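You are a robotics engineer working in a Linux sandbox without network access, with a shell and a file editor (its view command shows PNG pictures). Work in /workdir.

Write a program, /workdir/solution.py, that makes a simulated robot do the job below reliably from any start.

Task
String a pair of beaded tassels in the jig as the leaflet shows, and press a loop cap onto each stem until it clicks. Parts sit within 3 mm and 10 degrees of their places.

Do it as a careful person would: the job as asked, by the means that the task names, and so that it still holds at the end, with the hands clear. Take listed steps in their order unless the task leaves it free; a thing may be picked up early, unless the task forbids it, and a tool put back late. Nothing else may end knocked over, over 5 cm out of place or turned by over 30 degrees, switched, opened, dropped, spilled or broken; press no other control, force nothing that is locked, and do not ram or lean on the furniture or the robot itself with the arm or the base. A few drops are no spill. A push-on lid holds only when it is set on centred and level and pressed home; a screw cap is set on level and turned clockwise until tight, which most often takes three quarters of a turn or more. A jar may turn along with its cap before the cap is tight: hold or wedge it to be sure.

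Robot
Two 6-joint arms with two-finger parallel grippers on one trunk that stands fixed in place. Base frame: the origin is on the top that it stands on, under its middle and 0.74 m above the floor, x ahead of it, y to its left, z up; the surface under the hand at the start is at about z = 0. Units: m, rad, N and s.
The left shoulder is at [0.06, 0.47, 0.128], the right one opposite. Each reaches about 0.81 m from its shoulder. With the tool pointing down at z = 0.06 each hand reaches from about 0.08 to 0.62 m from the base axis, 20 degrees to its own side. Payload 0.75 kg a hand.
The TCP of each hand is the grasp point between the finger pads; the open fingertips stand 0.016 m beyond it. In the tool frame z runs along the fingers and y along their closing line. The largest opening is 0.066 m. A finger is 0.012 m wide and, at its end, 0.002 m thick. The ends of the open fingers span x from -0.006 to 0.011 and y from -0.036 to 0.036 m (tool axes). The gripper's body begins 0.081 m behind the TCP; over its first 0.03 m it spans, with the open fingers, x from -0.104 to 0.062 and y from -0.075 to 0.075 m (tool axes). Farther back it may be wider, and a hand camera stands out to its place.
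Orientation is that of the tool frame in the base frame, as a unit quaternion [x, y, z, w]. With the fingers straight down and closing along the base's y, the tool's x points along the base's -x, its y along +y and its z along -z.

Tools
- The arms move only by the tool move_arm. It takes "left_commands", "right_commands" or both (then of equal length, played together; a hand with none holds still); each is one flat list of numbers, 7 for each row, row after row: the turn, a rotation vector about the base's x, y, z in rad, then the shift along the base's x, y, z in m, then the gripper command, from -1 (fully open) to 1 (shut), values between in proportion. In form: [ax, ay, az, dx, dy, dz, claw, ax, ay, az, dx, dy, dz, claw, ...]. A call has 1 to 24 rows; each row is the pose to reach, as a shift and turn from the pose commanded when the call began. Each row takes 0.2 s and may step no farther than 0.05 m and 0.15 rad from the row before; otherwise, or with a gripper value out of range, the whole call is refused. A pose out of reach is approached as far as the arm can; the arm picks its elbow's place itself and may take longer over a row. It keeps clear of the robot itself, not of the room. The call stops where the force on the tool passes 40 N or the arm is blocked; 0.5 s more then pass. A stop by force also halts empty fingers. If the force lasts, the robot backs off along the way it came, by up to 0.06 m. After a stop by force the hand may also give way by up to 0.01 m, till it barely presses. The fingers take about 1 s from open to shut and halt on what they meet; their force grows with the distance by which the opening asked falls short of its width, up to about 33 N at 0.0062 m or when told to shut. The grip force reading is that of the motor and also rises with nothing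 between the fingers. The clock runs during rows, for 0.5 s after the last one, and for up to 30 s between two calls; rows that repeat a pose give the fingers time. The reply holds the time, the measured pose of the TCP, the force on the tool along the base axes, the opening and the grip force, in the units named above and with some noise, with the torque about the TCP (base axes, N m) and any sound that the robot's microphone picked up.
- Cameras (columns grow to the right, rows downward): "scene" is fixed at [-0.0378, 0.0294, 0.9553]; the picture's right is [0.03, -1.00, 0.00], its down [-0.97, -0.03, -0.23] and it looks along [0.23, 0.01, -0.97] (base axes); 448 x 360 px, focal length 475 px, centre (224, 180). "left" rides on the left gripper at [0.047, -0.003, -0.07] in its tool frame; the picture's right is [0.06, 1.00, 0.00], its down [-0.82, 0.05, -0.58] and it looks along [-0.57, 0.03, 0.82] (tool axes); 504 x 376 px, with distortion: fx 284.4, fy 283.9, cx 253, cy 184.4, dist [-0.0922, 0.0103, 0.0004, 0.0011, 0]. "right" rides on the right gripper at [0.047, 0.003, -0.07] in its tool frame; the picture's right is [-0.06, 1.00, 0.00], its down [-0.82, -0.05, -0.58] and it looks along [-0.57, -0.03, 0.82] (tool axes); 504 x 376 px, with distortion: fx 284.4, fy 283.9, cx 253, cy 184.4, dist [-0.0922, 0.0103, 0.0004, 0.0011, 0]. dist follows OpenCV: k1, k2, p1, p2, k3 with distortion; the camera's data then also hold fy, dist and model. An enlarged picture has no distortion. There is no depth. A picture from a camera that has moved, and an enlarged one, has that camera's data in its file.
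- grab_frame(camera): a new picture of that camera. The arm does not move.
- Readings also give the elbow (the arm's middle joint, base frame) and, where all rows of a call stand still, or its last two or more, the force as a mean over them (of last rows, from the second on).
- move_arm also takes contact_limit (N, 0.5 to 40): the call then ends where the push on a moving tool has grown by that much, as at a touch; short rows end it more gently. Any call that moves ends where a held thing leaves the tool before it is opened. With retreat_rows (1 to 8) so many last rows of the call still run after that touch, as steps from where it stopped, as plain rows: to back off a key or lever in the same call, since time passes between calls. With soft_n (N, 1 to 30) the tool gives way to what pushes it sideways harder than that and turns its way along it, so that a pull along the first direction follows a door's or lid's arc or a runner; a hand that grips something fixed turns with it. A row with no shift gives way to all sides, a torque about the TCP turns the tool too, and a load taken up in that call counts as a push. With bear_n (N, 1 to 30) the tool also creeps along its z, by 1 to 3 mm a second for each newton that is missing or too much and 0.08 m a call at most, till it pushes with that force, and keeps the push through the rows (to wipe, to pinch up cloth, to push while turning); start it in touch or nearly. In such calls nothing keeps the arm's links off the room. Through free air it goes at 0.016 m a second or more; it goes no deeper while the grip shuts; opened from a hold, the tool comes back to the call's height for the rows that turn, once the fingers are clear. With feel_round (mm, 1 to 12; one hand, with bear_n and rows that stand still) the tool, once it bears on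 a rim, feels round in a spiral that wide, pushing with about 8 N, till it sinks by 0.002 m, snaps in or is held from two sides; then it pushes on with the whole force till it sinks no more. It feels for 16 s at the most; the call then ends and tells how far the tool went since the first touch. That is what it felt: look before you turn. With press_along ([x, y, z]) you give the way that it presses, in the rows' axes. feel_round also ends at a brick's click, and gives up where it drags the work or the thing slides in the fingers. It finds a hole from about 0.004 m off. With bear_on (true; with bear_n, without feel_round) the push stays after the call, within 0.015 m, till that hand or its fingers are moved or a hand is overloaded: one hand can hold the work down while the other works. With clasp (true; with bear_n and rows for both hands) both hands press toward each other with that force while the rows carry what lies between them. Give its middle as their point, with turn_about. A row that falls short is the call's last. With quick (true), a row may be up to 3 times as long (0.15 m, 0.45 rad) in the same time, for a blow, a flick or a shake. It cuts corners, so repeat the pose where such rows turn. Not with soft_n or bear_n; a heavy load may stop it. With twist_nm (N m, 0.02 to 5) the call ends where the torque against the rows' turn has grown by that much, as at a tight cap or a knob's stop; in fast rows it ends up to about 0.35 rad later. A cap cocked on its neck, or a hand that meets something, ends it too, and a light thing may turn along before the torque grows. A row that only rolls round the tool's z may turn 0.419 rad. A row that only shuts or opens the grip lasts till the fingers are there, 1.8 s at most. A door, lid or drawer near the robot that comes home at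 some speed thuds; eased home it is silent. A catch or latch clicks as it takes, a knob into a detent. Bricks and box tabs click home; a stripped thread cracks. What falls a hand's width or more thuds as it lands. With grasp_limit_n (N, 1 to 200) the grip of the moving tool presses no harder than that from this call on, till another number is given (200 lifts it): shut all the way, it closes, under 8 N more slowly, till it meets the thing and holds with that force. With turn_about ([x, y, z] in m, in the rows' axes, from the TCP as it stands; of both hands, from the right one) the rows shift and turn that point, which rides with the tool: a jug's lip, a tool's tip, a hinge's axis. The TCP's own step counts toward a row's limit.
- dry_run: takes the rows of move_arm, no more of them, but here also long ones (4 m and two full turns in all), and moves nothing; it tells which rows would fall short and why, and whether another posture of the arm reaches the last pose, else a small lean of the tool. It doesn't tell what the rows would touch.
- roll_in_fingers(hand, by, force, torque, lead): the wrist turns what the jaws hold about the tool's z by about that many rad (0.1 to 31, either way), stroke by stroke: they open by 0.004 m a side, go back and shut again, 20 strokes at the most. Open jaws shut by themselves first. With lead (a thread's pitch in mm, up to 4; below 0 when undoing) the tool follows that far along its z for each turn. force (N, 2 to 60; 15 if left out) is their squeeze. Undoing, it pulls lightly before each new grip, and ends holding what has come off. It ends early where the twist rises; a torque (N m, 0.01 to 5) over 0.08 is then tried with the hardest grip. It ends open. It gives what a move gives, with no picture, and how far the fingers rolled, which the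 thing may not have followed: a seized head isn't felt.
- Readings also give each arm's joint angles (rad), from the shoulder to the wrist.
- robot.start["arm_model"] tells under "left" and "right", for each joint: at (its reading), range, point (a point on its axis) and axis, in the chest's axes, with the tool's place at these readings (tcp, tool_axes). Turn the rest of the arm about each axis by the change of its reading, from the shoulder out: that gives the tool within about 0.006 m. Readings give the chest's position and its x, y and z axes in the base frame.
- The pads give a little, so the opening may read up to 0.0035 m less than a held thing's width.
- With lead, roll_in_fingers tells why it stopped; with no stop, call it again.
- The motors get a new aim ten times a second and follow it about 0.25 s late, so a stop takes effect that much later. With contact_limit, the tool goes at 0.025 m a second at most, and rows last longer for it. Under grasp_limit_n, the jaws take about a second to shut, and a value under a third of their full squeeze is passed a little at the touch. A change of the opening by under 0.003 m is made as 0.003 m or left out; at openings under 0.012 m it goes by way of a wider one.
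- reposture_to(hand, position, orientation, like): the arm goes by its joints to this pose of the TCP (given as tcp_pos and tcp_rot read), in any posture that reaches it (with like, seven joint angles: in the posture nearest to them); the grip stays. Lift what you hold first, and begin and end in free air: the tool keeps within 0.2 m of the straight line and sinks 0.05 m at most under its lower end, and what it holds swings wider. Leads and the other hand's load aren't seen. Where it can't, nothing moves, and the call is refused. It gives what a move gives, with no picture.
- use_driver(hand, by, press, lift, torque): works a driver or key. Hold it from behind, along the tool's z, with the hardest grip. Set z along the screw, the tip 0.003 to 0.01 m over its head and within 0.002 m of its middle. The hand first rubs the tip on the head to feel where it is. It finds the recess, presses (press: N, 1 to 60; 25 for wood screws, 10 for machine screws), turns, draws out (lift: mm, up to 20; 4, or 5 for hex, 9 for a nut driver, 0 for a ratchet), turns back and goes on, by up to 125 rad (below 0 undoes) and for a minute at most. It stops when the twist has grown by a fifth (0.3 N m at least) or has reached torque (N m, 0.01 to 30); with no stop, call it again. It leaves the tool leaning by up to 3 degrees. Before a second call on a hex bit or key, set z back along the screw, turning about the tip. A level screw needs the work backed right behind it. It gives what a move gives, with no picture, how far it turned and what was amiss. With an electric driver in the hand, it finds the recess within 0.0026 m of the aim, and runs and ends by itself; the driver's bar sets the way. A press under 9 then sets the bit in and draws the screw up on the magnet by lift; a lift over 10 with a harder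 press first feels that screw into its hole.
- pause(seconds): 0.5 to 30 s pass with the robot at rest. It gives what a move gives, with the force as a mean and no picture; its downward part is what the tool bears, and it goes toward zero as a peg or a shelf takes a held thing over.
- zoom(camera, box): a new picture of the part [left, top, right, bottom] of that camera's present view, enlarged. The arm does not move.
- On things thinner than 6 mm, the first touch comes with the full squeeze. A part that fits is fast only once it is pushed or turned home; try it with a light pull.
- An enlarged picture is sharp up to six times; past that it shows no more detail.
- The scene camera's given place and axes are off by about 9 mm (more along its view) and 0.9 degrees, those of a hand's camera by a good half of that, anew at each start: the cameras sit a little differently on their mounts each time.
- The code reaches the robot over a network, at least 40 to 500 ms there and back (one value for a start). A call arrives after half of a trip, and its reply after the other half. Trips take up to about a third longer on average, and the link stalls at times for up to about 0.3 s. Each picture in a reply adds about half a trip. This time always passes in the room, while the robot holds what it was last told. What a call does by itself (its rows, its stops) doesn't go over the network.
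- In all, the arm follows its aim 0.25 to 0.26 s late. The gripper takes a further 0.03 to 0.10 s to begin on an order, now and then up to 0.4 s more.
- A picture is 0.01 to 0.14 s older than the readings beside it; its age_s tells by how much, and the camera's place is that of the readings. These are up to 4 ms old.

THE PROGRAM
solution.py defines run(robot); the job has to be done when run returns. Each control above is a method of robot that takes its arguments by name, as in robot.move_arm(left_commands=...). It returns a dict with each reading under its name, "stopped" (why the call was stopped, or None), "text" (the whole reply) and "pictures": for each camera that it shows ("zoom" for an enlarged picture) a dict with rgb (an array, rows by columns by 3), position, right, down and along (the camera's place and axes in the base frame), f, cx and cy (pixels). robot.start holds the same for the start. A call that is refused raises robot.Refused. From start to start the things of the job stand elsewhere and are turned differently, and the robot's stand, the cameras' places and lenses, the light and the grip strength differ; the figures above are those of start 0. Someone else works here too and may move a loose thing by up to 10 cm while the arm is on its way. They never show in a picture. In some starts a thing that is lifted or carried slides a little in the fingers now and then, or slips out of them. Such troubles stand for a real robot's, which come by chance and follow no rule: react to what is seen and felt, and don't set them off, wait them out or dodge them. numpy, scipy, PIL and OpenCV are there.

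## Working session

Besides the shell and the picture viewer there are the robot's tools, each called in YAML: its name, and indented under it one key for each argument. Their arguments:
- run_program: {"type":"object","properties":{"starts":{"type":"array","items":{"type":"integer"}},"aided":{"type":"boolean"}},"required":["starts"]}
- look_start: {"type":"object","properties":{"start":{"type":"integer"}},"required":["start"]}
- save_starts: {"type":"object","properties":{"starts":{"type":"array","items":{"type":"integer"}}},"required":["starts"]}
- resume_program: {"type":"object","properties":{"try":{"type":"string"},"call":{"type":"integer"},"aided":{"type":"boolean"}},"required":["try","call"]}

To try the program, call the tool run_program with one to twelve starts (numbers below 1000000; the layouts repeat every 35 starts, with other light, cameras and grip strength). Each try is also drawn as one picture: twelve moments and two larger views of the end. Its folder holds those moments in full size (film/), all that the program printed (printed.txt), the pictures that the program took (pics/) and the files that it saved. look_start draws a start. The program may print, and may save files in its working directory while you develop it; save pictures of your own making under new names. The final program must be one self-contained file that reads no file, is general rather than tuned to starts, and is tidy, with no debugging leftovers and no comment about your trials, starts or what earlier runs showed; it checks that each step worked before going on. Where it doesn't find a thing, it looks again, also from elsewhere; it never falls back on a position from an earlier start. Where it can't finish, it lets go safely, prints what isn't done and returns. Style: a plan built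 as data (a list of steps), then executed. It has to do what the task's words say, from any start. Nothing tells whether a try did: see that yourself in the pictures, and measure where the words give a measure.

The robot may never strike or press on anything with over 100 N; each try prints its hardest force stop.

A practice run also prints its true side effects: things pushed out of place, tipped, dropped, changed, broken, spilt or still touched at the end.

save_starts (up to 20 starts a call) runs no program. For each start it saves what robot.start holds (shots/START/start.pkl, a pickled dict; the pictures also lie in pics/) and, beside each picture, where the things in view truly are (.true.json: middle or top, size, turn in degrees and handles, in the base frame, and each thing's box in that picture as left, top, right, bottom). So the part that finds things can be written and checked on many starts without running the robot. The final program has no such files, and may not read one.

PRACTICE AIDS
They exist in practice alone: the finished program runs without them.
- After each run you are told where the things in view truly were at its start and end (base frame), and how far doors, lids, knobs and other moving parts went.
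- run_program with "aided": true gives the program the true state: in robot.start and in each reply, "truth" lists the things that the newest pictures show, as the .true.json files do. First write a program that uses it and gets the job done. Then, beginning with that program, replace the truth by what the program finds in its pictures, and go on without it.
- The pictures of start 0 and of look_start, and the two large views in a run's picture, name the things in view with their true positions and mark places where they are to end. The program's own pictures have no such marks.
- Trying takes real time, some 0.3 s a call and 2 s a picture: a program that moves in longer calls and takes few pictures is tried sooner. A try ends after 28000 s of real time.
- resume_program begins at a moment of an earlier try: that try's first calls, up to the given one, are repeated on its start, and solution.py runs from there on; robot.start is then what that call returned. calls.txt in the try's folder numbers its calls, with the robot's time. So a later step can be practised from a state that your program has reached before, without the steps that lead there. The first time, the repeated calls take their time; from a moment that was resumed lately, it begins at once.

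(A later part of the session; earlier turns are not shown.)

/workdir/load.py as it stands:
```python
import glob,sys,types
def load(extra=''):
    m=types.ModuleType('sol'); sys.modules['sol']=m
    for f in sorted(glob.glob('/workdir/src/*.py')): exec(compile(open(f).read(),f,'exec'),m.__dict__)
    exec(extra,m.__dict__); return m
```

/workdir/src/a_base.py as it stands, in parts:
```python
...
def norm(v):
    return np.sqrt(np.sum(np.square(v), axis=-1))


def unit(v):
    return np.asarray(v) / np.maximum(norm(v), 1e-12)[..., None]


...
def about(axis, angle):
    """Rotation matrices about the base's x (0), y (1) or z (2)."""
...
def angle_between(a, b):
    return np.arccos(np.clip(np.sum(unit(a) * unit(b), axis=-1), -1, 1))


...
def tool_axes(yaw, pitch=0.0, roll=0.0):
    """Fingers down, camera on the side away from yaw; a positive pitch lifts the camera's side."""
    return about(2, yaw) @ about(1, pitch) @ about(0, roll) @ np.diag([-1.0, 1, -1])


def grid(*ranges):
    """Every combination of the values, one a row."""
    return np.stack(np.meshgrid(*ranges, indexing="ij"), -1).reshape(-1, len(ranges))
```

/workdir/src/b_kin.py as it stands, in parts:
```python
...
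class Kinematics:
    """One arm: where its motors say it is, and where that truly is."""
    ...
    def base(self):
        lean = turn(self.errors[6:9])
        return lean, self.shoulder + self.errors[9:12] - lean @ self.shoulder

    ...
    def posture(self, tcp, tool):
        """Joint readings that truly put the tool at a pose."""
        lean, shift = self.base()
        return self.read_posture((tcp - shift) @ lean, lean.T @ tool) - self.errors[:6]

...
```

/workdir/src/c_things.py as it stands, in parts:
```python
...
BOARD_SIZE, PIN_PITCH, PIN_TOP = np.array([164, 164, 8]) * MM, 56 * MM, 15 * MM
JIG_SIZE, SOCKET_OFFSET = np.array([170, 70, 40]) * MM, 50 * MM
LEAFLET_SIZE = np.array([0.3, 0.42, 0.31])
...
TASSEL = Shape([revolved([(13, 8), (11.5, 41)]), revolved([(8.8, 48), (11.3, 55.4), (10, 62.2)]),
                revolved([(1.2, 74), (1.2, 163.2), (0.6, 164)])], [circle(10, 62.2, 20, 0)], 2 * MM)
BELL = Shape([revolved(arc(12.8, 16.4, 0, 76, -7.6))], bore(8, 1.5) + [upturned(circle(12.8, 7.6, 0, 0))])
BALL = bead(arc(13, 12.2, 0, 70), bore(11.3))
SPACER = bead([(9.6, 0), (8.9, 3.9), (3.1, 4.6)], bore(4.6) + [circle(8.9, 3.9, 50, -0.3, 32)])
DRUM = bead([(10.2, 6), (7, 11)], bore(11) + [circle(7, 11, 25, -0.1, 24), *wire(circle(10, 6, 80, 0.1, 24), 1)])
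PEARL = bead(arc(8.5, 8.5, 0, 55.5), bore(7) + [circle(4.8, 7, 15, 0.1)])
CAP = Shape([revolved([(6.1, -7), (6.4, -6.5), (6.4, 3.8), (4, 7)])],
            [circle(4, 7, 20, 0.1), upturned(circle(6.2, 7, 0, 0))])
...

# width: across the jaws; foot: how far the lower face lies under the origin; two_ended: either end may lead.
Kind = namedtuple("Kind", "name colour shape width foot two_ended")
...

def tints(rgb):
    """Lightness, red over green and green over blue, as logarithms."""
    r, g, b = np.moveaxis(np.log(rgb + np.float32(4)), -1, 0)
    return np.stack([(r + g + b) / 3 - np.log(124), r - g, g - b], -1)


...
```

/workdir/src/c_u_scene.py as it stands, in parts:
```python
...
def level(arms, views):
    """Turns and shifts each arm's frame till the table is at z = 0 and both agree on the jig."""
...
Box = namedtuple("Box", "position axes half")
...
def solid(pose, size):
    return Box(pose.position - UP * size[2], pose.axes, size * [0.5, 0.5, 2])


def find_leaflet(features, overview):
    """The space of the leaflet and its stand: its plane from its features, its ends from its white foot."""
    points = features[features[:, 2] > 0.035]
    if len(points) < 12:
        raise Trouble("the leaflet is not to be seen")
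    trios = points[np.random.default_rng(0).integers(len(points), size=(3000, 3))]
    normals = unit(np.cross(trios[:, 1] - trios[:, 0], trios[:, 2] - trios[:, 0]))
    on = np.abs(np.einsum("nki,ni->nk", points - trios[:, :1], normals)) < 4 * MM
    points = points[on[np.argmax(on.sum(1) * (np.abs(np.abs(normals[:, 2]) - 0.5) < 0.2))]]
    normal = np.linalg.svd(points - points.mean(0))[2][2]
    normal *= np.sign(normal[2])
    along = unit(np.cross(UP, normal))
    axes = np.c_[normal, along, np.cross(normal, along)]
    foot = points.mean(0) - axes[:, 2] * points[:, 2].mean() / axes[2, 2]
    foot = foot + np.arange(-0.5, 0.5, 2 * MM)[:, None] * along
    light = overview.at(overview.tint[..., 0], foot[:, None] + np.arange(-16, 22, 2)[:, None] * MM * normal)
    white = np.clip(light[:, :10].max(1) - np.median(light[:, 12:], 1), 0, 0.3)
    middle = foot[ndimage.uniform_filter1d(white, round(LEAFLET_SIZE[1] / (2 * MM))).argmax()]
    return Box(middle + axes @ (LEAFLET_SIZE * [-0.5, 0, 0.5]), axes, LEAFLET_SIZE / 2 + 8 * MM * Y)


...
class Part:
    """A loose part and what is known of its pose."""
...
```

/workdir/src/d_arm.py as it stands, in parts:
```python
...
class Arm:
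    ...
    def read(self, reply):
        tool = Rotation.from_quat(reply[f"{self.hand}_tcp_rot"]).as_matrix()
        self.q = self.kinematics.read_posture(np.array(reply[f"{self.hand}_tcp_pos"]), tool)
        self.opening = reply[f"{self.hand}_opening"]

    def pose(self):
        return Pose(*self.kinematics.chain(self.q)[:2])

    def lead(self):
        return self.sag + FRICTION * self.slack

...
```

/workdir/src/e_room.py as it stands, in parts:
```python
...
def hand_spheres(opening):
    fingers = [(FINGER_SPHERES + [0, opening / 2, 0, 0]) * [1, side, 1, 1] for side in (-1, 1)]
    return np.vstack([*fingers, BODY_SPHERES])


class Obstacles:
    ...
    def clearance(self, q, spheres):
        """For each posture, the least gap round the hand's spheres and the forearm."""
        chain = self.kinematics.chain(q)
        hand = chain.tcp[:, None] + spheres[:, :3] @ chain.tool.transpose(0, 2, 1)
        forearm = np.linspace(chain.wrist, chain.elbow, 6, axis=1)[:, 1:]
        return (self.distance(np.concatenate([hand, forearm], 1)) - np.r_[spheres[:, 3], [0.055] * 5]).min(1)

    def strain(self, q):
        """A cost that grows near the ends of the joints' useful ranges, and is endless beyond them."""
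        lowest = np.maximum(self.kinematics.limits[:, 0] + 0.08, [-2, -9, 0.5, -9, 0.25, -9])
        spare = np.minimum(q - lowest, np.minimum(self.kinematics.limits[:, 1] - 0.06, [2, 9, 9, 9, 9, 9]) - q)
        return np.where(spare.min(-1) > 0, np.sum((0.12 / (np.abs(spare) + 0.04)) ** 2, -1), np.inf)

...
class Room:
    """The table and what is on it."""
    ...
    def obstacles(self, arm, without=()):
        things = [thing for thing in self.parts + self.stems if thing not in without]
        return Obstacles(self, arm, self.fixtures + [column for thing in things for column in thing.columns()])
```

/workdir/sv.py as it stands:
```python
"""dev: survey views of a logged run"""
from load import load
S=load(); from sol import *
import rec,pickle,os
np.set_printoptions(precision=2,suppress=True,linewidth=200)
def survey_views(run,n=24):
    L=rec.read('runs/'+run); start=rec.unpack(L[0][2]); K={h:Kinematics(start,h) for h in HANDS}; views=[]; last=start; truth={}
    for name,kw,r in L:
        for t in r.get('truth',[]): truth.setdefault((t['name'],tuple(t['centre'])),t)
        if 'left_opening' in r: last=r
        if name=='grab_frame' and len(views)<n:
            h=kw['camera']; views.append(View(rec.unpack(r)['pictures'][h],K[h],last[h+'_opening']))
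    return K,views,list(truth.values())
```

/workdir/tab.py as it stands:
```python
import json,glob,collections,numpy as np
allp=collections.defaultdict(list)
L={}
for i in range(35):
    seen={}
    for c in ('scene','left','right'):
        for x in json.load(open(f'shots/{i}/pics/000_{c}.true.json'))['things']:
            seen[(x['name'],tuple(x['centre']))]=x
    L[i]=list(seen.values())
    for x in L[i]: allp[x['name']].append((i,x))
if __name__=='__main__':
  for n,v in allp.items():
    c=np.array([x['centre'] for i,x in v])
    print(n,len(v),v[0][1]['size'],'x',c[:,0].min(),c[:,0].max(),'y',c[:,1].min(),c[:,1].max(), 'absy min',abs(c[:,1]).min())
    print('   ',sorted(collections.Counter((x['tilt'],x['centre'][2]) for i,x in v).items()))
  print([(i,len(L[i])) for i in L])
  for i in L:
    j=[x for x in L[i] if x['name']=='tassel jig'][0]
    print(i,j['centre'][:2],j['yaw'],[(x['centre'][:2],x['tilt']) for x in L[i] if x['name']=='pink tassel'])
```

View /workdir/tmp/m.png

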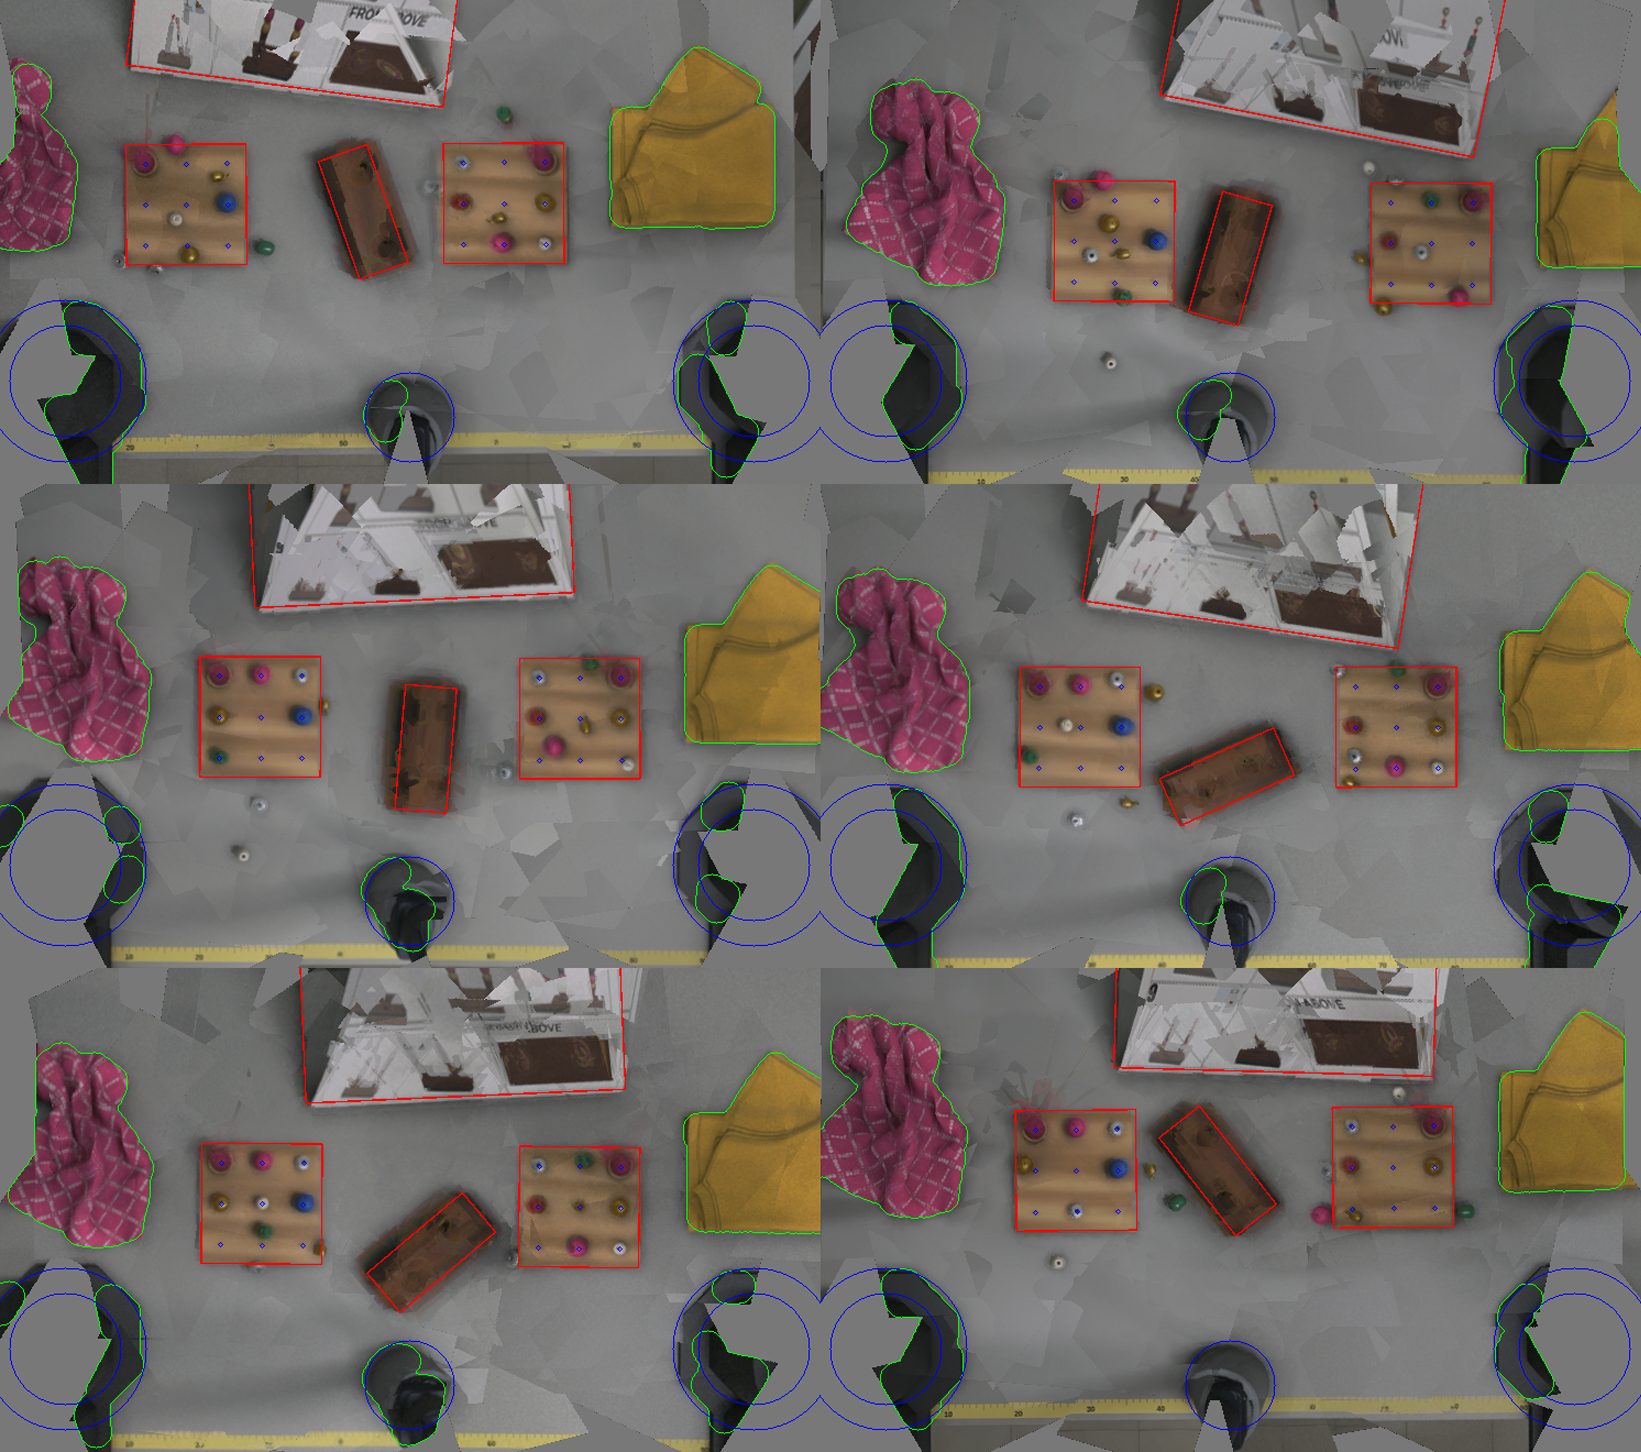

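```bash
cd /workdir; python3 - <<'E'
import re
s=open('src/c_u_scene.py').read()
s=s.replace("LEAFLET_SIZE / 2 + 8 * MM * Y)","LEAFLET_SIZE / 2 + [10 * MM, 8 * MM, 0])")
open('src/c_u_scene.py','w').write(s)
s=open('src/c_things.py').read()
a=s.index("# width: across"); b=s.index("def tints")
s=s[:a]+'''# width: across the jaws; hold: how far up its axis it is gripped; foot: how far its lower face lies under
# its origin; rise: how much it adds to the string; two_ended: either end may lead.
Kind = namedtuple("Kind", "name colour shape width hold foot rise two_ended")
KINDS = {name: Kind(name, colour, shape, *np.multiply(sizes, MM), two_ended)
         for name, colour, shape, sizes, two_ended in [
             ("tassel", "pink", TASSEL, (2.4, 118, 0, 62), False),
             ("bell cap", "brass", BELL, (25, -3, 8, 10), False),
             ("silk ball", "pink", BALL, (26, 0, 11.5, 23), True),
             ("stone spacer", "plain", SPACER, (18.5, 0, 4.5, 9), True),
             ("drum bead", "green", DRUM, (20.5, 0, 11, 22), True),
             ("pearl", "plain", PEARL, (17, 0, 7, 14), True),
             ("loop cap", "brass", CAP, (12.8, 0, 7, 14), False),
             ("spare bead", "other", BALL, (26, 0, 11.5, 23), True)]}


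'''+s[b:]
open('src/c_things.py','w').write(s)
E
cat > src/f_grasp.py <<'E'


# ---------------------------------------------------------------- choosing grasps

YAWS = np.arange(-180, 180, 15) * DEG
# The tool's pitch against a part's axis.
PITCHES = np.arange(-40, 71, 5) * DEG
# Where a part may lie between the pads (tool x, y, z), with a cost for being near their ends.
PAD_SPOTS, PAD_COSTS = np.array([(4, 0, 8), (4, 0, 10.5), (4, 0, 12.5), (2, 0, 13), (6, 0, 12.5)]) * MM, [0, 0.3, 1, 2, 2]
APPROACH = 32 * MM
Grasp = namedtuple("Grasp", "tool way jaws held cost")


def within(outer, inner):
    """A pose that is given in another's axes, in the axes of the base."""
    return Pose(outer.position + (outer.axes @ inner.position[..., None])[..., 0], outer.axes @ inner.axes)


def inverse(pose):
    axes = np.swapaxes(pose.axes, -1, -2)
    return Pose(-(axes @ pose.position[..., None])[..., 0], axes)


def shifted(pose, shift):
    return Pose(pose.position + shift, pose.axes)


def pick_row(poses, index):
    return Pose(poses.position[index], poses.axes[index])


def holds(kind, pitch, spot):
    """A part's pose in the tool's axes when gripped at a pitch and at a spot of the pads."""
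    axes = np.swapaxes(tool_axes(0 * pitch, pitch), -1, -2)
    return Pose(spot - axes[..., 2] * kind.hold, axes)


def load_spheres(kind, held):
    if kind.shape is TASSEL:
        along, radii = np.array([[12, 30, 54, 85], [16, 14, 14, 8]]) * MM
    else:
        along, radii = np.zeros(1), np.array([kind.shape.extent])
    return np.c_[held.position + along[:, None] * held.axes[:, 2], radii]


def overhang(kind, held):
    """How far the fingertips reach below a held part's lower face."""
    tips = FINGER[:2] - held.position[..., None, :]
    return -(tips @ held.axes[..., 2:])[..., 0].min(-1) - kind.foot


def pose_costs(obstacles, stations, opening, least):
    """For tool poses that go through some stations: a cost that grows with strain and narrow gaps."""
    postures = [obstacles.kinematics.posture(*station) for station in stations]
    costs = np.max([obstacles.strain(q) for q in postures], 0)
    gaps = np.full(len(costs), np.inf)
    for q in postures:
        alive = np.isfinite(costs) & (gaps > least)
        gaps[alive] = np.minimum(gaps[alive], obstacles.clearance(q[alive], hand_spheres(opening)))
    return np.where(gaps > least, costs + (2.5 * MM / (np.abs(gaps - least) + 1.2 * MM)) ** 2, np.inf)


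def deliveries(obstacles, kind, held, places):
    """For each hold and each yaw: the cost of leading the part upright through some places."""
    rows = grid(np.arange(len(held.position)), np.arange(len(YAWS)))
    grips = inverse(pick_row(held, rows[:, 0]))
    stations = [within(Pose(place, about(2, YAWS[rows[:, 1]])), grips) for place in places]
    return pose_costs(obstacles, stations, kind.width + 6 * MM, -1.5 * MM).reshape(-1, len(YAWS))


def upright_frames(part):
    """Axes of a part with each end that may be the upper one along z, and y level."""
    ups = part.pose.axes[:, 2] * np.array([[1], [-1]])[:1 + part.kind.two_ended]
    return about(2, np.arctan2(ups[:, 1], ups[:, 0])) @ about(1, np.arccos(np.clip(ups[:, 2], -1, 1)))


def best_grasp(obstacles, part, pitch_costs, near=None):
    """The cheapest grasp of a part, given what each pitch costs later on; None if there is none."""
    kind, frames = part.kind, upright_frames(part)
    end, yaw, pitch, spot = grid(*map(np.arange, map(len, (frames, YAWS, PITCHES, PAD_SPOTS)))).T
    held = holds(kind, PITCHES[pitch], PAD_SPOTS[spot])
    tool = within(Pose(part.pose.position, frames[end] @ about(2, YAWS[yaw])), inverse(held))
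    costs = pitch_costs[pitch] + np.take(PAD_COSTS, spot) + (angle_between(tool.axes[:, :, 2], -UP) / 0.6) ** 2
    costs += (tool.axes[:, 2, 1] / 0.2) ** 2
    if near is not None:
        costs += np.sum(np.square(tool.axes - near), (1, 2)) / 0.2
    usable = np.isfinite(costs) & (tool.axes[:, 2, 2] < -0.6) & (np.abs(tool.axes[:, 2, 1]) < 0.45)
    if kind.shape is CAP:
        usable &= overhang(kind, held) < 0.5 * MM
    rows = np.flatnonzero(usable)
    tool, held, costs = pick_row(tool, rows), pick_row(held, rows), costs[rows]
    way = APPROACH * unit(UP - tool.axes[:, :, 1] * tool.axes[:, 2:, 1])
    stations, options = [shifted(tool, way * share) for share in (0, 0.35, 1)], []
    for gap, penalty in ((5.5 * MM, 0), (3 * MM, 2)):
        jaws = max(kind.width + 2 * gap, 14 * MM)
        total = costs + penalty + pose_costs(obstacles, stations, jaws, 0.5 * MM)
        if np.isfinite(total).any():
            i = total.argmin()
            options.append(Grasp(pick_row(tool, i), way[i], jaws, pick_row(held, i), total[i]))
            if total[i] < costs.min() + 3:
                break
    return min(options, key=lambda grasp: grasp.cost, default=None)


def pitch_costs(obstacles, kind, places):
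    """What each pitch costs when the part is led through some places."""
    costs = deliveries(obstacles, kind, holds(kind, PITCHES, PAD_SPOTS[2]), places).min(1)
    return costs + ((PITCHES - 8 * DEG) / (20 * DEG if kind.shape is TASSEL else 40 * DEG)) ** 2
E
cat > t_plan.py <<'E'
from sv import *
from tab import L
import time,collections,sys
NM={'pink tassel':'tassel','brass bell cap':'bell cap','pink silk ball':'silk ball','blue silk ball':'spare bead','stone spacer':'stone spacer','green drum bead':'drum bead','red drum bead':'spare bead','pearl bead':'pearl','brass loop cap':'loop cap'}
class O:
    def at(s,im,p): return np.ones(p.shape[:-1])
class Col:
    def __init__(s,c): s.c=c
    def columns(s): return s.c
def fake(i,rng):
    st=pickle.load(open(f'shots/{i}/start.pkl','rb')); R=Room.__new__(Room); R.overview=O(); R.clutter=None
    class A: pass
    R.arms=[]
    for h in HANDS: a=A(); a.kinematics=Kinematics(st,h); a.side=1 if h=='left' else -1; R.arms.append(a)
    j=[t for t in L[i] if 'jig' in t['name']][0]; R.jig=Pose(np.array(j['centre'][:2]+[.04]),about(2,j['yaw']*DEG))
    R.parts=[]; R.boards=[]
    for t in L[i]:
        if t['name'] not in NM: continue
        k=KINDS[NM[t['name']]]; ax=about(2,rng.uniform(0,6.3))@about(1,t['tilt']*DEG); p=np.array(t['centre'])
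        if k.name=='tassel':
            p[2]=.008; R.boards.append(Pose(p+[-.056,-.056*np.sign(p[1]),0],np.eye(3)))
        if k.name=='loop cap': p=p-ax[:,2]*.005
        if t['tilt']==90 or abs(t['tilt']-90)<10:
            for _ in range(1): pass
        R.parts.append(Part(k,Pose(p,ax)))
    # leaning parts lean away from the nearest board
    for p in R.parts:
        tl=np.arccos(p.pose.axes[2,2])
        if 10*DEG<min(tl,np.pi-tl)<60*DEG and R.boards:
            b=min(R.boards,key=lambda b:norm(b.position-p.pose.position)); d=(p.pose.position-b.position)[:2]; k=np.argmax(abs(d)); az=np.arctan2(*(np.eye(2)[k]*np.sign(d[k]))[::-1])
            p.pose=Pose(p.pose.position,about(2,az+(np.pi if tl>1.57 else 0))@about(1,tl))
    lx=max(.41,R.jig.position[0]+.11); ax=about(1,30*DEG)@about(2,np.pi)
    R.boxes=[solid(R.jig,JIG_SIZE),Box(np.array([lx,0,0])+ax@(LEAFLET_SIZE*[-.5,0,.5]),ax,LEAFLET_SIZE/2)]+[solid(b,BOARD_SIZE) for b in R.boards]
    pins=grid([-1,0,1],[-1,0,1],[0])*PIN_PITCH
    R.fixtures=ROBOT_COLUMNS+[(x,y,2.5*MM,PIN_TOP) for b in R.boards for x,y,_ in b.position+pins]
    R.stems=[]
    return R
if __name__=='__main__':
  rng=np.random.default_rng(int(sys.argv[1])); n=0; bad=collections.Counter(); t0=time.time(); C=collections.defaultdict(list)
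  for i in range(35):
    R=fake(i,rng); so=[R.jig.position+s*SOCKET_OFFSET*R.jig.axes[:,0] for s in (1,-1)]
    so=min([so,so[::-1]],key=lambda o:max(norm(s-a.kinematics.shoulder) for s,a in zip(o,R.arms)))
    for name in ['tassel','bell cap','silk ball','stone spacer','drum bead','pearl','loop cap']:
        for a,s in zip(R.arms,so):
            k=KINDS[name]; s=s*[1,1,0]
            for p in [p for p in R.parts if p.kind is k and p.pose.position[1]*a.side>0]:
                pl=[s+UP*.008,s+UP*.055] if name=='tassel' else [s+UP*.165,s+UP*.195]
                pc=pitch_costs(R.obstacles(a,[p]+[x for x in R.stems if x.s is a]),k,pl); g=best_grasp(R.obstacles(a,[p]),p,pc); n+=1
                if g is None:
                    g0=best_grasp(R.obstacles(a,[p]),p,np.zeros(len(PITCHES)))
                    print(i,name,p.pose.position*1e3,round(np.arccos(p.pose.axes[2,2])/DEG),'any' if g0 else 'NONE',(PITCHES[np.isfinite(pc)]/DEG)[[0,-1]] if np.isfinite(pc).any() else 'no pitch')
                else: C[name].append(g.cost)
                R.parts.remove(p)
                if name=='tassel': c=Col([(s[0],s[1],.013,.15),(s[0],s[1],.003,.172)]); c.s=a; R.stems.append(c); R.fixtures=R.fixtures+[(*p.pose.position[:2],.019,.016)]
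  print(n,(time.time()-t0)/n)
  for k,v in C.items(): print(k,len(v),np.percentile(v,[10,50,90,100]))
E
python3 t_plan.py 0
```

```text
0 bell cap [ 253. -231.   16.] 0 NONE [-40.  70.]
0 stone spacer [209. 268.  13.] 0 NONE [-40.  70.]
0 stone spacer [ 175. -163.   13.] 0 NONE [-40.  70.]
0 drum bead [ 313. -151.   19.] 0 NONE [-40.  70.]
0 pearl [253. 255.  15.] 0 NONE [-40.  70.]
0 pearl [ 197. -231.   15.] 0 NONE [-40.  70.]
1 bell cap [253. 311.  16.] 0 NONE [-40.  70.]
1 stone spacer [ 197. -119.   13.] 0 NONE [-40.  70.]
1 stone spacer [ 179. -245.   13.] 0 NONE [-40.  70.]
1 loop cap [209.03 178.52  15.  ] 90 NONE [-40.  70.]
1 loop cap [ 253. -175.   15.] 0 NONE [-40.  70.]
2 bell cap [303. 261.  16.] 0 NONE [-40.  70.]
2 bell cap [ 303. -281.   16.] 0 NONE [-40.  70.]
2 stone spacer [361. 164.  13.] 0 NONE [-40.  70.]
2 pearl [250. 246.  15.] 0 NONE [-40.  70.]
2 loop cap [237.91 172.88  15.  ] 90 NONE [-40.  70.]
3 bell cap [276. 161.  16.] 0 NONE [-40.  70.]
3 stone spacer [233. 186.  13.] 0 NONE [-40.  70.]
3 stone spacer [ 240. -262.   13.] 0 NONE [-40.  70.]
3 drum bead [175. 143.  19.] 0 NONE [-40.  70.]
3 drum bead [ 309. -275.   19.] 0 NONE [-40.  70.]
3 loop cap [229.27 145.39  15.  ] 90 NONE [-40.  70.]
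4 bell cap [253. 361.  16.] 0 NONE [-40.  70.]
4 bell cap [ 253. -181.   16.] 0 NONE [-40.  70.]
4 silk ball [ 197. -125.   20.] 0 any [-40.  70.]
4 stone spacer [197. 305.  13.] 0 NONE [-40.  70.]
4 stone spacer [197. -69.  13.] 0 NONE [-40.  70.]
4 stone spacer [ 333. -138.   13.] 0 NONE [-40.  70.]
4 drum bead [271. 323.  19.] 0 NONE [-40.  70.]
4 pearl [ 335. -102.   15.] 0 NONE [-40.  70.]
4 loop cap [183.   235.04  15.  ] 90 NONE [-40.  70.]
5 bell cap [253. 261.  16.] 0 NONE [-40.  70.]
5 bell cap [ 254. -284.   16.] 0 NONE [-40.  70.]
5 stone spacer [309. 149.  13.] 0 NONE [-40.  70.]
5 stone spacer [ 309. -172.   13.] 0 NONE [-40.  70.]
5 drum bead [197. 261.  19.] 0 NONE [-40.  70.]
5 drum bead [ 327. -244.   19.] 0 NONE [-40.  70.]
5 pearl [ 191. -295.   15.] 0 NONE [-40.  70.]
5 loop cap [266.6  117.96   7.  ] 90 NONE [-40.  70.]
6 bell cap [253. 311.  16.] 0 NONE [-40.  70.]
6 stone spacer [333. 217.  13.] 0 NONE [-40.  70.]
6 stone spacer [209. -83.   9.] 90 NONE [-40.  70.]
6 drum bead [192. 354.  10.] 90 NONE [-40.  70.]
6 drum bead [ 309. -175.   19.] 0 NONE [-40.  70.]
6 pearl [248. 264.  15.] 0 NONE [-40.  70.]
6 loop cap [210.53 230.03  15.  ] 90 NONE [-40.  70.]
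7 bell cap [ 253. -281.   16.] 0 NONE [-40.  70.]
7 stone spacer [318. 155.  13.] 0 NONE [-40.  70.]
7 stone spacer [ 213. -168.   13.] 0 NONE [-40.  70.]
7 drum bead [212. 274.  19.] 0 NONE [-40.  70.]
7 drum bead [ 330. -228.   19.] 0 NONE [-40.  70.]
7 pearl [255. 224.  15.] 0 NONE [-40.  70.]
7 pearl [ 197. -281.   15.] 0 NONE [-40.  70.]
8 bell cap [253. 311.  16.] 0 NONE [-40.  70.]
8 bell cap [ 253. -231.   16.] 0 NONE [-40.  70.]
8 stone spacer [219. 271.  13.] 0 NONE [-40.  70.]
8 stone spacer [309. 199.  13.] 0 NONE [-40.  70.]
8 stone spacer [ 319. -175.   13.] 0 NONE [-40.  70.]
8 drum bead [197. 311.  19.] 0 NONE [-40.  70.]
8 loop cap [223.63 218.9   15.  ] 90 NONE [-40.  70.]
8 loop cap [ 287.22 -133.85   15.  ] 90 NONE [-40.  70.]
9 bell cap [303. 361.  16.] 0 NONE [-40.  70.]
9 bell cap [ 289. -190.   16.] 0 NONE [-40.  70.]
9 silk ball [ 283. -115.   20.] 0 any [-40.  70.]
9 stone spacer [359. 249.  13.] 0 NONE [-40.  70.]
9 stone spacer [238. -65.  13.] 0 NONE [-40.  70.]
9 stone spacer [350. -56.  13.] 0 NONE [-40.  70.]
9 drum bead [249. 374.  19.] 0 NONE [-40.  70.]
9 drum bead [ 354. -112.   19.] 0 NONE [-40.  70.]
9 pearl [ 248. -177.   15.] 0 NONE [-40.  70.]
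9 loop cap [ 322.54 -127.65   15.  ] 90 NONE [-40.  70.]
10 bell cap [253. 311.  16.] 0 NONE [-40.  70.]
10 bell cap [ 238. -239.   16.] 0 NONE [-40.  70.]
10 stone spacer [329. 221.  13.] 0 NONE [-40.  70.]
10 stone spacer [ 220. -104.   13.] 0 NONE [-40.  70.]
10 drum bead [ 328. -191.   19.] 0 NONE [-40.  70.]
10 pearl [253. 255.  15.] 0 NONE [-40.  70.]
10 pearl [ 197. -231.   15.] 0 NONE [-40.  70.]
10 loop cap [197. 199.  15.] 0 NONE [-40.  70.]
10 loop cap [ 253. -175.   15.] 0 NONE [-40.  70.]
11 bell cap [253. 261.  16.] 0 NONE [-40.  70.]
11 bell cap [ 253. -281.   16.] 0 NONE [-40.  70.]
11 stone spacer [309. 149.  13.] 0 NONE [-40.  70.]
11 stone spacer [ 181. -135.    8.] 35 NONE [-40.  70.]
11 stone spacer [ 309. -169.   13.] 0 NONE [-40.  70.]
11 drum bead [214. 202.  19.] 0 NONE [-40.  70.]
11 pearl [253. 205.  15.] 0 NONE [-40.  70.]
11 loop cap [189.5  125.18  15.  ] 90 NONE [-40.  70.]
11 loop cap [ 253. -225.   15.] 0 NONE [-40.  70.]
12 bell cap [311. 276.  16.] 0 NONE [-40.  70.]
12 bell cap [ 303. -281.   16.] 0 NONE [-40.  70.]
12 stone spacer [247. 205.  13.] 0 NONE [-40.  70.]
12 stone spacer [359. 149.  13.] 0 NONE [-40.  70.]
12 stone spacer [ 359. -169.   13.] 0 NONE [-40.  70.]
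12 loop cap [294.02  99.48   6.  ] 90 NONE [-40.  70.]
13 bell cap [314. 252.  16.] 0 NONE [-40.  70.]
13 bell cap [ 299. -297.   16.] 0 NONE [-40.  70.]
13 stone spacer [225. 240.  13.] 0 NONE [-40.  70.]
13 stone spacer [359. 149.  13.] 0 NONE [-40.  70.]
13 stone spacer [ 247. -169.   13.] 0 NONE [-40.  70.]
13 drum bead [244. 280.  19.] 0 NONE [-40.  70.]
13 drum bead [ 385. -227.   19.] 0 NONE [-40.  70.]
13 pearl [303. 205.  15.] 0 NONE [-40.  70.]
13 pearl [ 249. -305.   15.] 0 NONE [-40.  70.]
13 loop cap [252.12 129.    15.  ] 90 NONE [-40.  70.]
14 bell cap [273. 231.  16.] 0 NONE [-40.  70.]
14 bell cap [ 303. -331.   16.] 0 NONE [-40.  70.]
14 stone spacer [230. 169.  13.] 0 NONE [-40.  70.]
14 stone spacer [385. 117.  13.] 0 NONE [-40.  70.]
14 stone spacer [ 285. -273.   13.] 0 NONE [-40.  70.]
14 drum bead [ 381. -283.   19.] 0 NONE [-40.  70.]
14 pearl [303. 155.  15.] 0 NONE [-40.  70.]
14 loop cap [282.55  59.62   7.  ] 90 NONE [-40.  70.]
15 bell cap [283. 360.  16.] 0 NONE [-40.  70.]
15 stone spacer [294. 321.  13.] 0 NONE [-40.  70.]
15 stone spacer [248. -71.  13.] 0 NONE [-40.  70.]
15 stone spacer [347. -57.  13.] 0 NONE [-40.  70.]
15 drum bead [260. 288.  19.] 0 NONE [-40.  70.]
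15 drum bead [420. -75.  11.] 180 NONE [-40.  70.]
16 bell cap [303. 261.  16.] 0 NONE [-40.  70.]
16 bell cap [ 303. -281.   16.] 0 NONE [-40.  70.]
16 stone spacer [247. 205.  13.] 0 NONE [-40.  70.]
16 stone spacer [359. 149.  13.] 0 NONE [-40.  70.]
16 stone spacer [ 309. -210.   13.] 0 NONE [-40.  70.]
16 drum bead [266. 278.  19.] 0 NONE [-40.  70.]
16 drum bead [ 375. -188.   19.] 0 NONE [-40.  70.]
16 pearl [ 247. -281.   15.] 0 NONE [-40.  70.]
16 loop cap [228.3  115.1    8.29] 70 NONE [-40.  70.]
17 bell cap [253. 261.  16.] 0 NONE [-40.  70.]
17 bell cap [ 253. -281.   16.] 0 NONE [-40.  70.]
17 stone spacer [215. 241.  13.] 0 NONE [-40.  70.]
17 stone spacer [ 291. -222.   13.] 0 NONE [-40.  70.]
17 pearl [ 171. -184.   15.] 0 NONE [-40.  70.]
18 bell cap [189. 234.  16.] 0 NONE [-40.  70.]
18 bell cap [ 253. -181.   16.] 0 NONE [-40.  70.]
18 stone spacer [197. 322.  13.] 0 NONE [-40.  70.]
18 stone spacer [309. 249.  13.] 0 NONE [-40.  70.]
18 stone spacer [ 322. -120.   13.] 0 NONE [-40.  70.]
18 drum bead [197. 361.  19.] 0 NONE [-40.  70.]
18 loop cap [274.67 197.73   7.  ] 90 NONE [-40.  70.]
19 bell cap [253. 311.  16.] 0 NONE [-40.  70.]
19 bell cap [ 253. -231.   16.] 0 NONE [-40.  70.]
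19 stone spacer [197. 255.  13.] 0 NONE [-40.  70.]
19 stone spacer [ 197. -119.   13.] 0 NONE [-40.  70.]
19 drum bead [197. 311.  19.] 0 NONE [-40.  70.]
19 drum bead [ 309. -175.   19.] 0 NONE [-40.  70.]
19 pearl [253. 255.  15.] 0 NONE [-40.  70.]
19 pearl [ 197. -231.   15.] 0 NONE [-40.  70.]
19 loop cap [197. 199.  15.] 0 NONE [-40.  70.]
20 bell cap [239. 260.  16.] 0 NONE [-40.  70.]
20 bell cap [ 303. -181.   16.] 0 NONE [-40.  70.]
20 stone spacer [272. 317.  13.] 0 NONE [-40.  70.]
20 stone spacer [373. 240.  13.] 0 NONE [-40.  70.]
20 stone spacer [232. -32.   9.] 90 NONE [-40.  70.]
20 stone spacer [393. -93.   8.] 35 NONE [-40.  70.]
20 drum bead [ 359. -125.   19.] 0 NONE [-40.  70.]
20 pearl [ 247. -181.   15.] 0 NONE [-40.  70.]
21 bell cap [253. 311.  16.] 0 NONE [-40.  70.]
21 bell cap [ 252. -256.   16.] 0 NONE [-40.  70.]
21 stone spacer [316. 162.   9.] 90 NONE [-40.  70.]
21 stone spacer [ 197. -119.   13.] 0 NONE [-40.  70.]
21 drum bead [268. 246.  19.] 0 NONE [-40.  70.]
21 drum bead [ 309. -175.   19.] 0 NONE [-40.  70.]
21 pearl [ 193. -250.   15.] 0 NONE [-40.  70.]
21 loop cap [307.28 211.22  15.  ] 90 NONE [-40.  70.]
21 loop cap [205.43 -85.37   7.  ] 90 NONE [-40.  70.]
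22 bell cap [233. 300.  16.] 0 NONE [-40.  70.]
22 bell cap [ 303. -181.   16.] 0 NONE [-40.  70.]
22 stone spacer [328. -32.   5.] 0 any [-40.  70.]
22 stone spacer [359. -69.  13.] 0 NONE [-40.  70.]
22 drum bead [ 424. -127.   11.] 180 NONE [-40.  70.]
22 pearl [282. 319.  15.] 0 NONE [-40.  70.]
22 pearl [ 247. -181.   15.] 0 NONE [-40.  70.]
22 loop cap [344.79 261.26  15.  ] 90 NONE [-40.  70.]
23 bell cap [253. 311.  16.] 0 NONE [-40.  70.]
23 bell cap [ 253. -250.   16.] 0 NONE [-40.  70.]
23 stone spacer [335. 187.  13.] 0 NONE [-40.  70.]
23 stone spacer [204. -98.  13.] 0 NONE [-40.  70.]
23 stone spacer [321. -87.   9.] 47 NONE [-40.  70.]
23 drum bead [206. 249.  19.] 0 NONE [-40.  70.]
23 drum bead [ 318. -130.   19.] 0 NONE [-40.  70.]
23 pearl [175. 288.  15.] 0 NONE [-40.  70.]
23 pearl [ 330. -178.   15.] 0 NONE [-40.  70.]
23 loop cap [186.64 157.99   8.62] 74 NONE [-40.  70.]
23 loop cap [ 241.67 -160.99   15.  ] 90 NONE [-40.  70.]
24 bell cap [253. 311.  16.] 0 NONE [-40.  70.]
24 bell cap [ 221. -248.   16.] 0 NONE [-40.  70.]
24 stone spacer [309. 199.  13.] 0 NONE [-40.  70.]
24 stone spacer [ 271. -197.   13.] 0 NONE [-40.  70.]
24 drum bead [197. 186.  19.] 0 NONE [-40.  70.]
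24 drum bead [ 309. -175.   19.] 0 NONE [-40.  70.]
24 pearl [243. 258.  15.] 0 NONE [-40.  70.]
24 loop cap [266.56 167.32  12.72] 123 NONE [-40.  70.]
25 bell cap [235. 199.  16.] 0 NONE [-40.  70.]
25 stone spacer [317. 137.  13.] 0 NONE [-40.  70.]
25 stone spacer [ 256. -215.   13.] 0 NONE [-40.  70.]
25 stone spacer [ 329. -152.   13.] 0 NONE [-40.  70.]
25 drum bead [228. 263.  19.] 0 NONE [-40.  70.]
25 drum bead [ 261. -289.   19.] 0 NONE [-40.  70.]
25 pearl [ 206. -303.   15.] 0 NONE [-40.  70.]
25 loop cap [164.69 134.73  12.87] 125 NONE [-40.  70.]
26 bell cap [281. 203.  16.] 0 NONE [-40.  70.]
26 stone spacer [199. 218.  13.] 0 NONE [-40.  70.]
26 stone spacer [ 197. -169.   13.] 0 NONE [-40.  70.]
26 stone spacer [ 309. -169.   13.] 0 NONE [-40.  70.]
26 drum bead [211. 274.  19.] 0 NONE [-40.  70.]
26 drum bead [ 309. -225.   19.] 0 NONE [-40.  70.]
26 loop cap [213.99 115.02   8.73] 63 NONE [-40.  70.]
27 bell cap [262. 295.  16.] 0 NONE [-40.  70.]
27 bell cap [ 252. -226.   16.] 0 NONE [-40.  70.]
27 stone spacer [ 193. -116.   13.] 0 NONE [-40.  70.]
27 stone spacer [ 325. -122.   13.] 0 NONE [-40.  70.]
27 drum bead [ 306. -169.   19.] 0 NONE [-40.  70.]
27 loop cap [ 250. -170.   15.] 0 NONE [-40.  70.]
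28 bell cap [303. 261.  16.] 0 NONE [-40.  70.]
28 bell cap [ 306. -284.   16.] 0 NONE [-40.  70.]
28 stone spacer [395. 156.   5.] 0 NONE [-40.  70.]
28 stone spacer [ 251. -172.   13.] 0 NONE [-40.  70.]
28 drum bead [ 363. -228.   19.] 0 NONE [-40.  70.]
28 pearl [272. 212.  15.] 0 NONE [-40.  70.]
28 pearl [ 224. -296.   15.] 0 NONE [-40.  70.]
28 loop cap [338.48 147.98  15.  ] 90 NONE [-40.  70.]
29 bell cap [293. 230.  16.] 0 NONE [-40.  70.]
29 silk ball [359. 155.  20.] 0 any [-40.  70.]
29 stone spacer [264. 166.  13.] 0 NONE [-40.  70.]
29 stone spacer [359.  99.  13.] 0 NONE [-40.  70.]
29 drum bead [247. 211.  19.] 0 NONE [-40.  70.]
29 drum bead [ 354. -255.   19.] 0 NONE [-40.  70.]
29 pearl [ 247. -331.   15.] 0 NONE [-40.  70.]
29 loop cap [228.23 110.84  15.  ] 90 NONE [-40.  70.]
30 bell cap [189. 237.  16.] 0 NONE [-40.  70.]
30 bell cap [ 251. -245.   16.] 0 NONE [-40.  70.]
30 stone spacer [242. 258.  13.] 0 NONE [-40.  70.]
30 stone spacer [ 311. -135.   13.] 0 NONE [-40.  70.]
30 drum bead [197. 311.  19.] 0 NONE [-40.  70.]
30 drum bead [ 319. -198.   19.] 0 NONE [-40.  70.]
30 pearl [ 195. -243.   15.] 0 NONE [-40.  70.]
30 loop cap [ 280.24 -186.19   15.  ] 90 NONE [-40.  70.]
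31 bell cap [253. 311.  16.] 0 NONE [-40.  70.]
31 stone spacer [ 176. -186.   13.] 0 NONE [-40.  70.]
31 drum bead [197. 311.  19.] 0 NONE [-40.  70.]
31 drum bead [ 304. -165.   19.] 0 NONE [-40.  70.]
31 pearl [253. 255.  15.] 0 NONE [-40.  70.]
31 loop cap [177.39 208.2   15.  ] 90 NONE [-40.  70.]
32 bell cap [295. 387.  16.] 0 NONE [-40.  70.]
32 bell cap [ 379. -116.   16.] 0 NONE [-40.  70.]
32 stone spacer [359. 249.  13.] 0 NONE [-40.  70.]
32 stone spacer [261. -51.  13.] 0 NONE [-40.  70.]
32 stone spacer [354. -50.  13.] 0 NONE [-40.  70.]
32 drum bead [246. 268.  19.] 0 NONE [-40.  70.]
32 pearl [ 247. -181.   15.] 0 NONE [-40.  70.]
32 loop cap [265.77 230.28  15.  ] 90 NONE [-40.  70.]
33 bell cap [303. 261.  16.] 0 NONE [-40.  70.]
33 bell cap [ 303. -281.   16.] 0 NONE [-40.  70.]
33 stone spacer [359. 149.  13.] 0 NONE [-40.  70.]
33 stone spacer [ 246. -192.   13.] 0 NONE [-40.  70.]
33 drum bead [247. 261.  19.] 0 NONE [-40.  70.]
33 drum bead [ 253. -290.   19.] 0 NONE [-40.  70.]
33 pearl [229. 218.  15.] 0 NONE [-40.  70.]
33 loop cap [229.95 109.94   7.  ] 90 NONE [-40.  70.]
34 bell cap [253. 361.  16.] 0 NONE [-40.  70.]
34 bell cap [ 253. -181.   16.] 0 NONE [-40.  70.]
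34 silk ball [ 212. -137.   20.] 0 any [-40.  70.]
34 stone spacer [161. 359.   5.] 0 NONE [-40.  70.]
34 drum bead [197. 361.  19.] 0 NONE [-40.  70.]
34 drum bead [350. -96.  10.] 90 NONE [-40.  70.]
34 pearl [253. 305.  15.] 0 NONE [-40.  70.]
34 pearl [ 180. -188.   15.] 0 NONE [-40.  70.]
34 loop cap [177.02 273.57  14.  ] 90 NONE [-40.  70.]
521 0.6463994819692367
tassel 70 [0.18 0.24 0.57 2.68]
bell cap 10 [2.19 2.82 4.46 4.7 ]
silk ball 65 [0.73 4.07 4.81 9.38]
stone spacer 54 [2.4  2.88 4.05 5.88]
drum bead 19 [ 0.77  3.47 10.28 12.13]
loop cap 7 [4.17 4.66 5.3  5.31]
pearl 27 [1.62 1.7  3.66 8.09]
```

```bash
cd /workdir; sed -i 's/size \* \[0.5, 0.5, 2\]/size * [0.5, 0.5, 1]/' src/c_u_scene.py; python3 t_plan.py 0 > tmp/o.txt; wc -l tmp/o.txt; tail -45 tmp/o.txt
```

```text
16 tmp/o.txt
5 loop cap [266.6  117.96   7.  ] 90 NONE [-40.  70.]
12 loop cap [294.02  99.48   6.  ] 90 NONE [-40.  70.]
14 loop cap [282.55  59.62   7.  ] 90 NONE [-40.  70.]
15 drum bead [420. -75.  11.] 180 NONE [-40.  70.]
18 loop cap [274.67 197.73   7.  ] 90 NONE [-40.  70.]
21 loop cap [205.43 -85.37   7.  ] 90 NONE [-40.  70.]
22 drum bead [ 424. -127.   11.] 180 NONE [-40.  70.]
25 loop cap [164.69 134.73  12.87] 125 NONE [-40.  70.]
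521 0.43007028674896297
tassel 70 [0.18 0.24 0.56 2.68]
bell cap 70 [2.3  2.42 3.64 5.98]
silk ball 69 [0.47 0.57 0.95 2.56]
stone spacer 137 [2.33 2.48 4.01 8.71]
drum bead 67 [0.65 0.75 3.64 8.15]
pearl 63 [1.58 1.68 2.78 4.34]
loop cap 37 [1.78 4.6  6.11 9.89]
```

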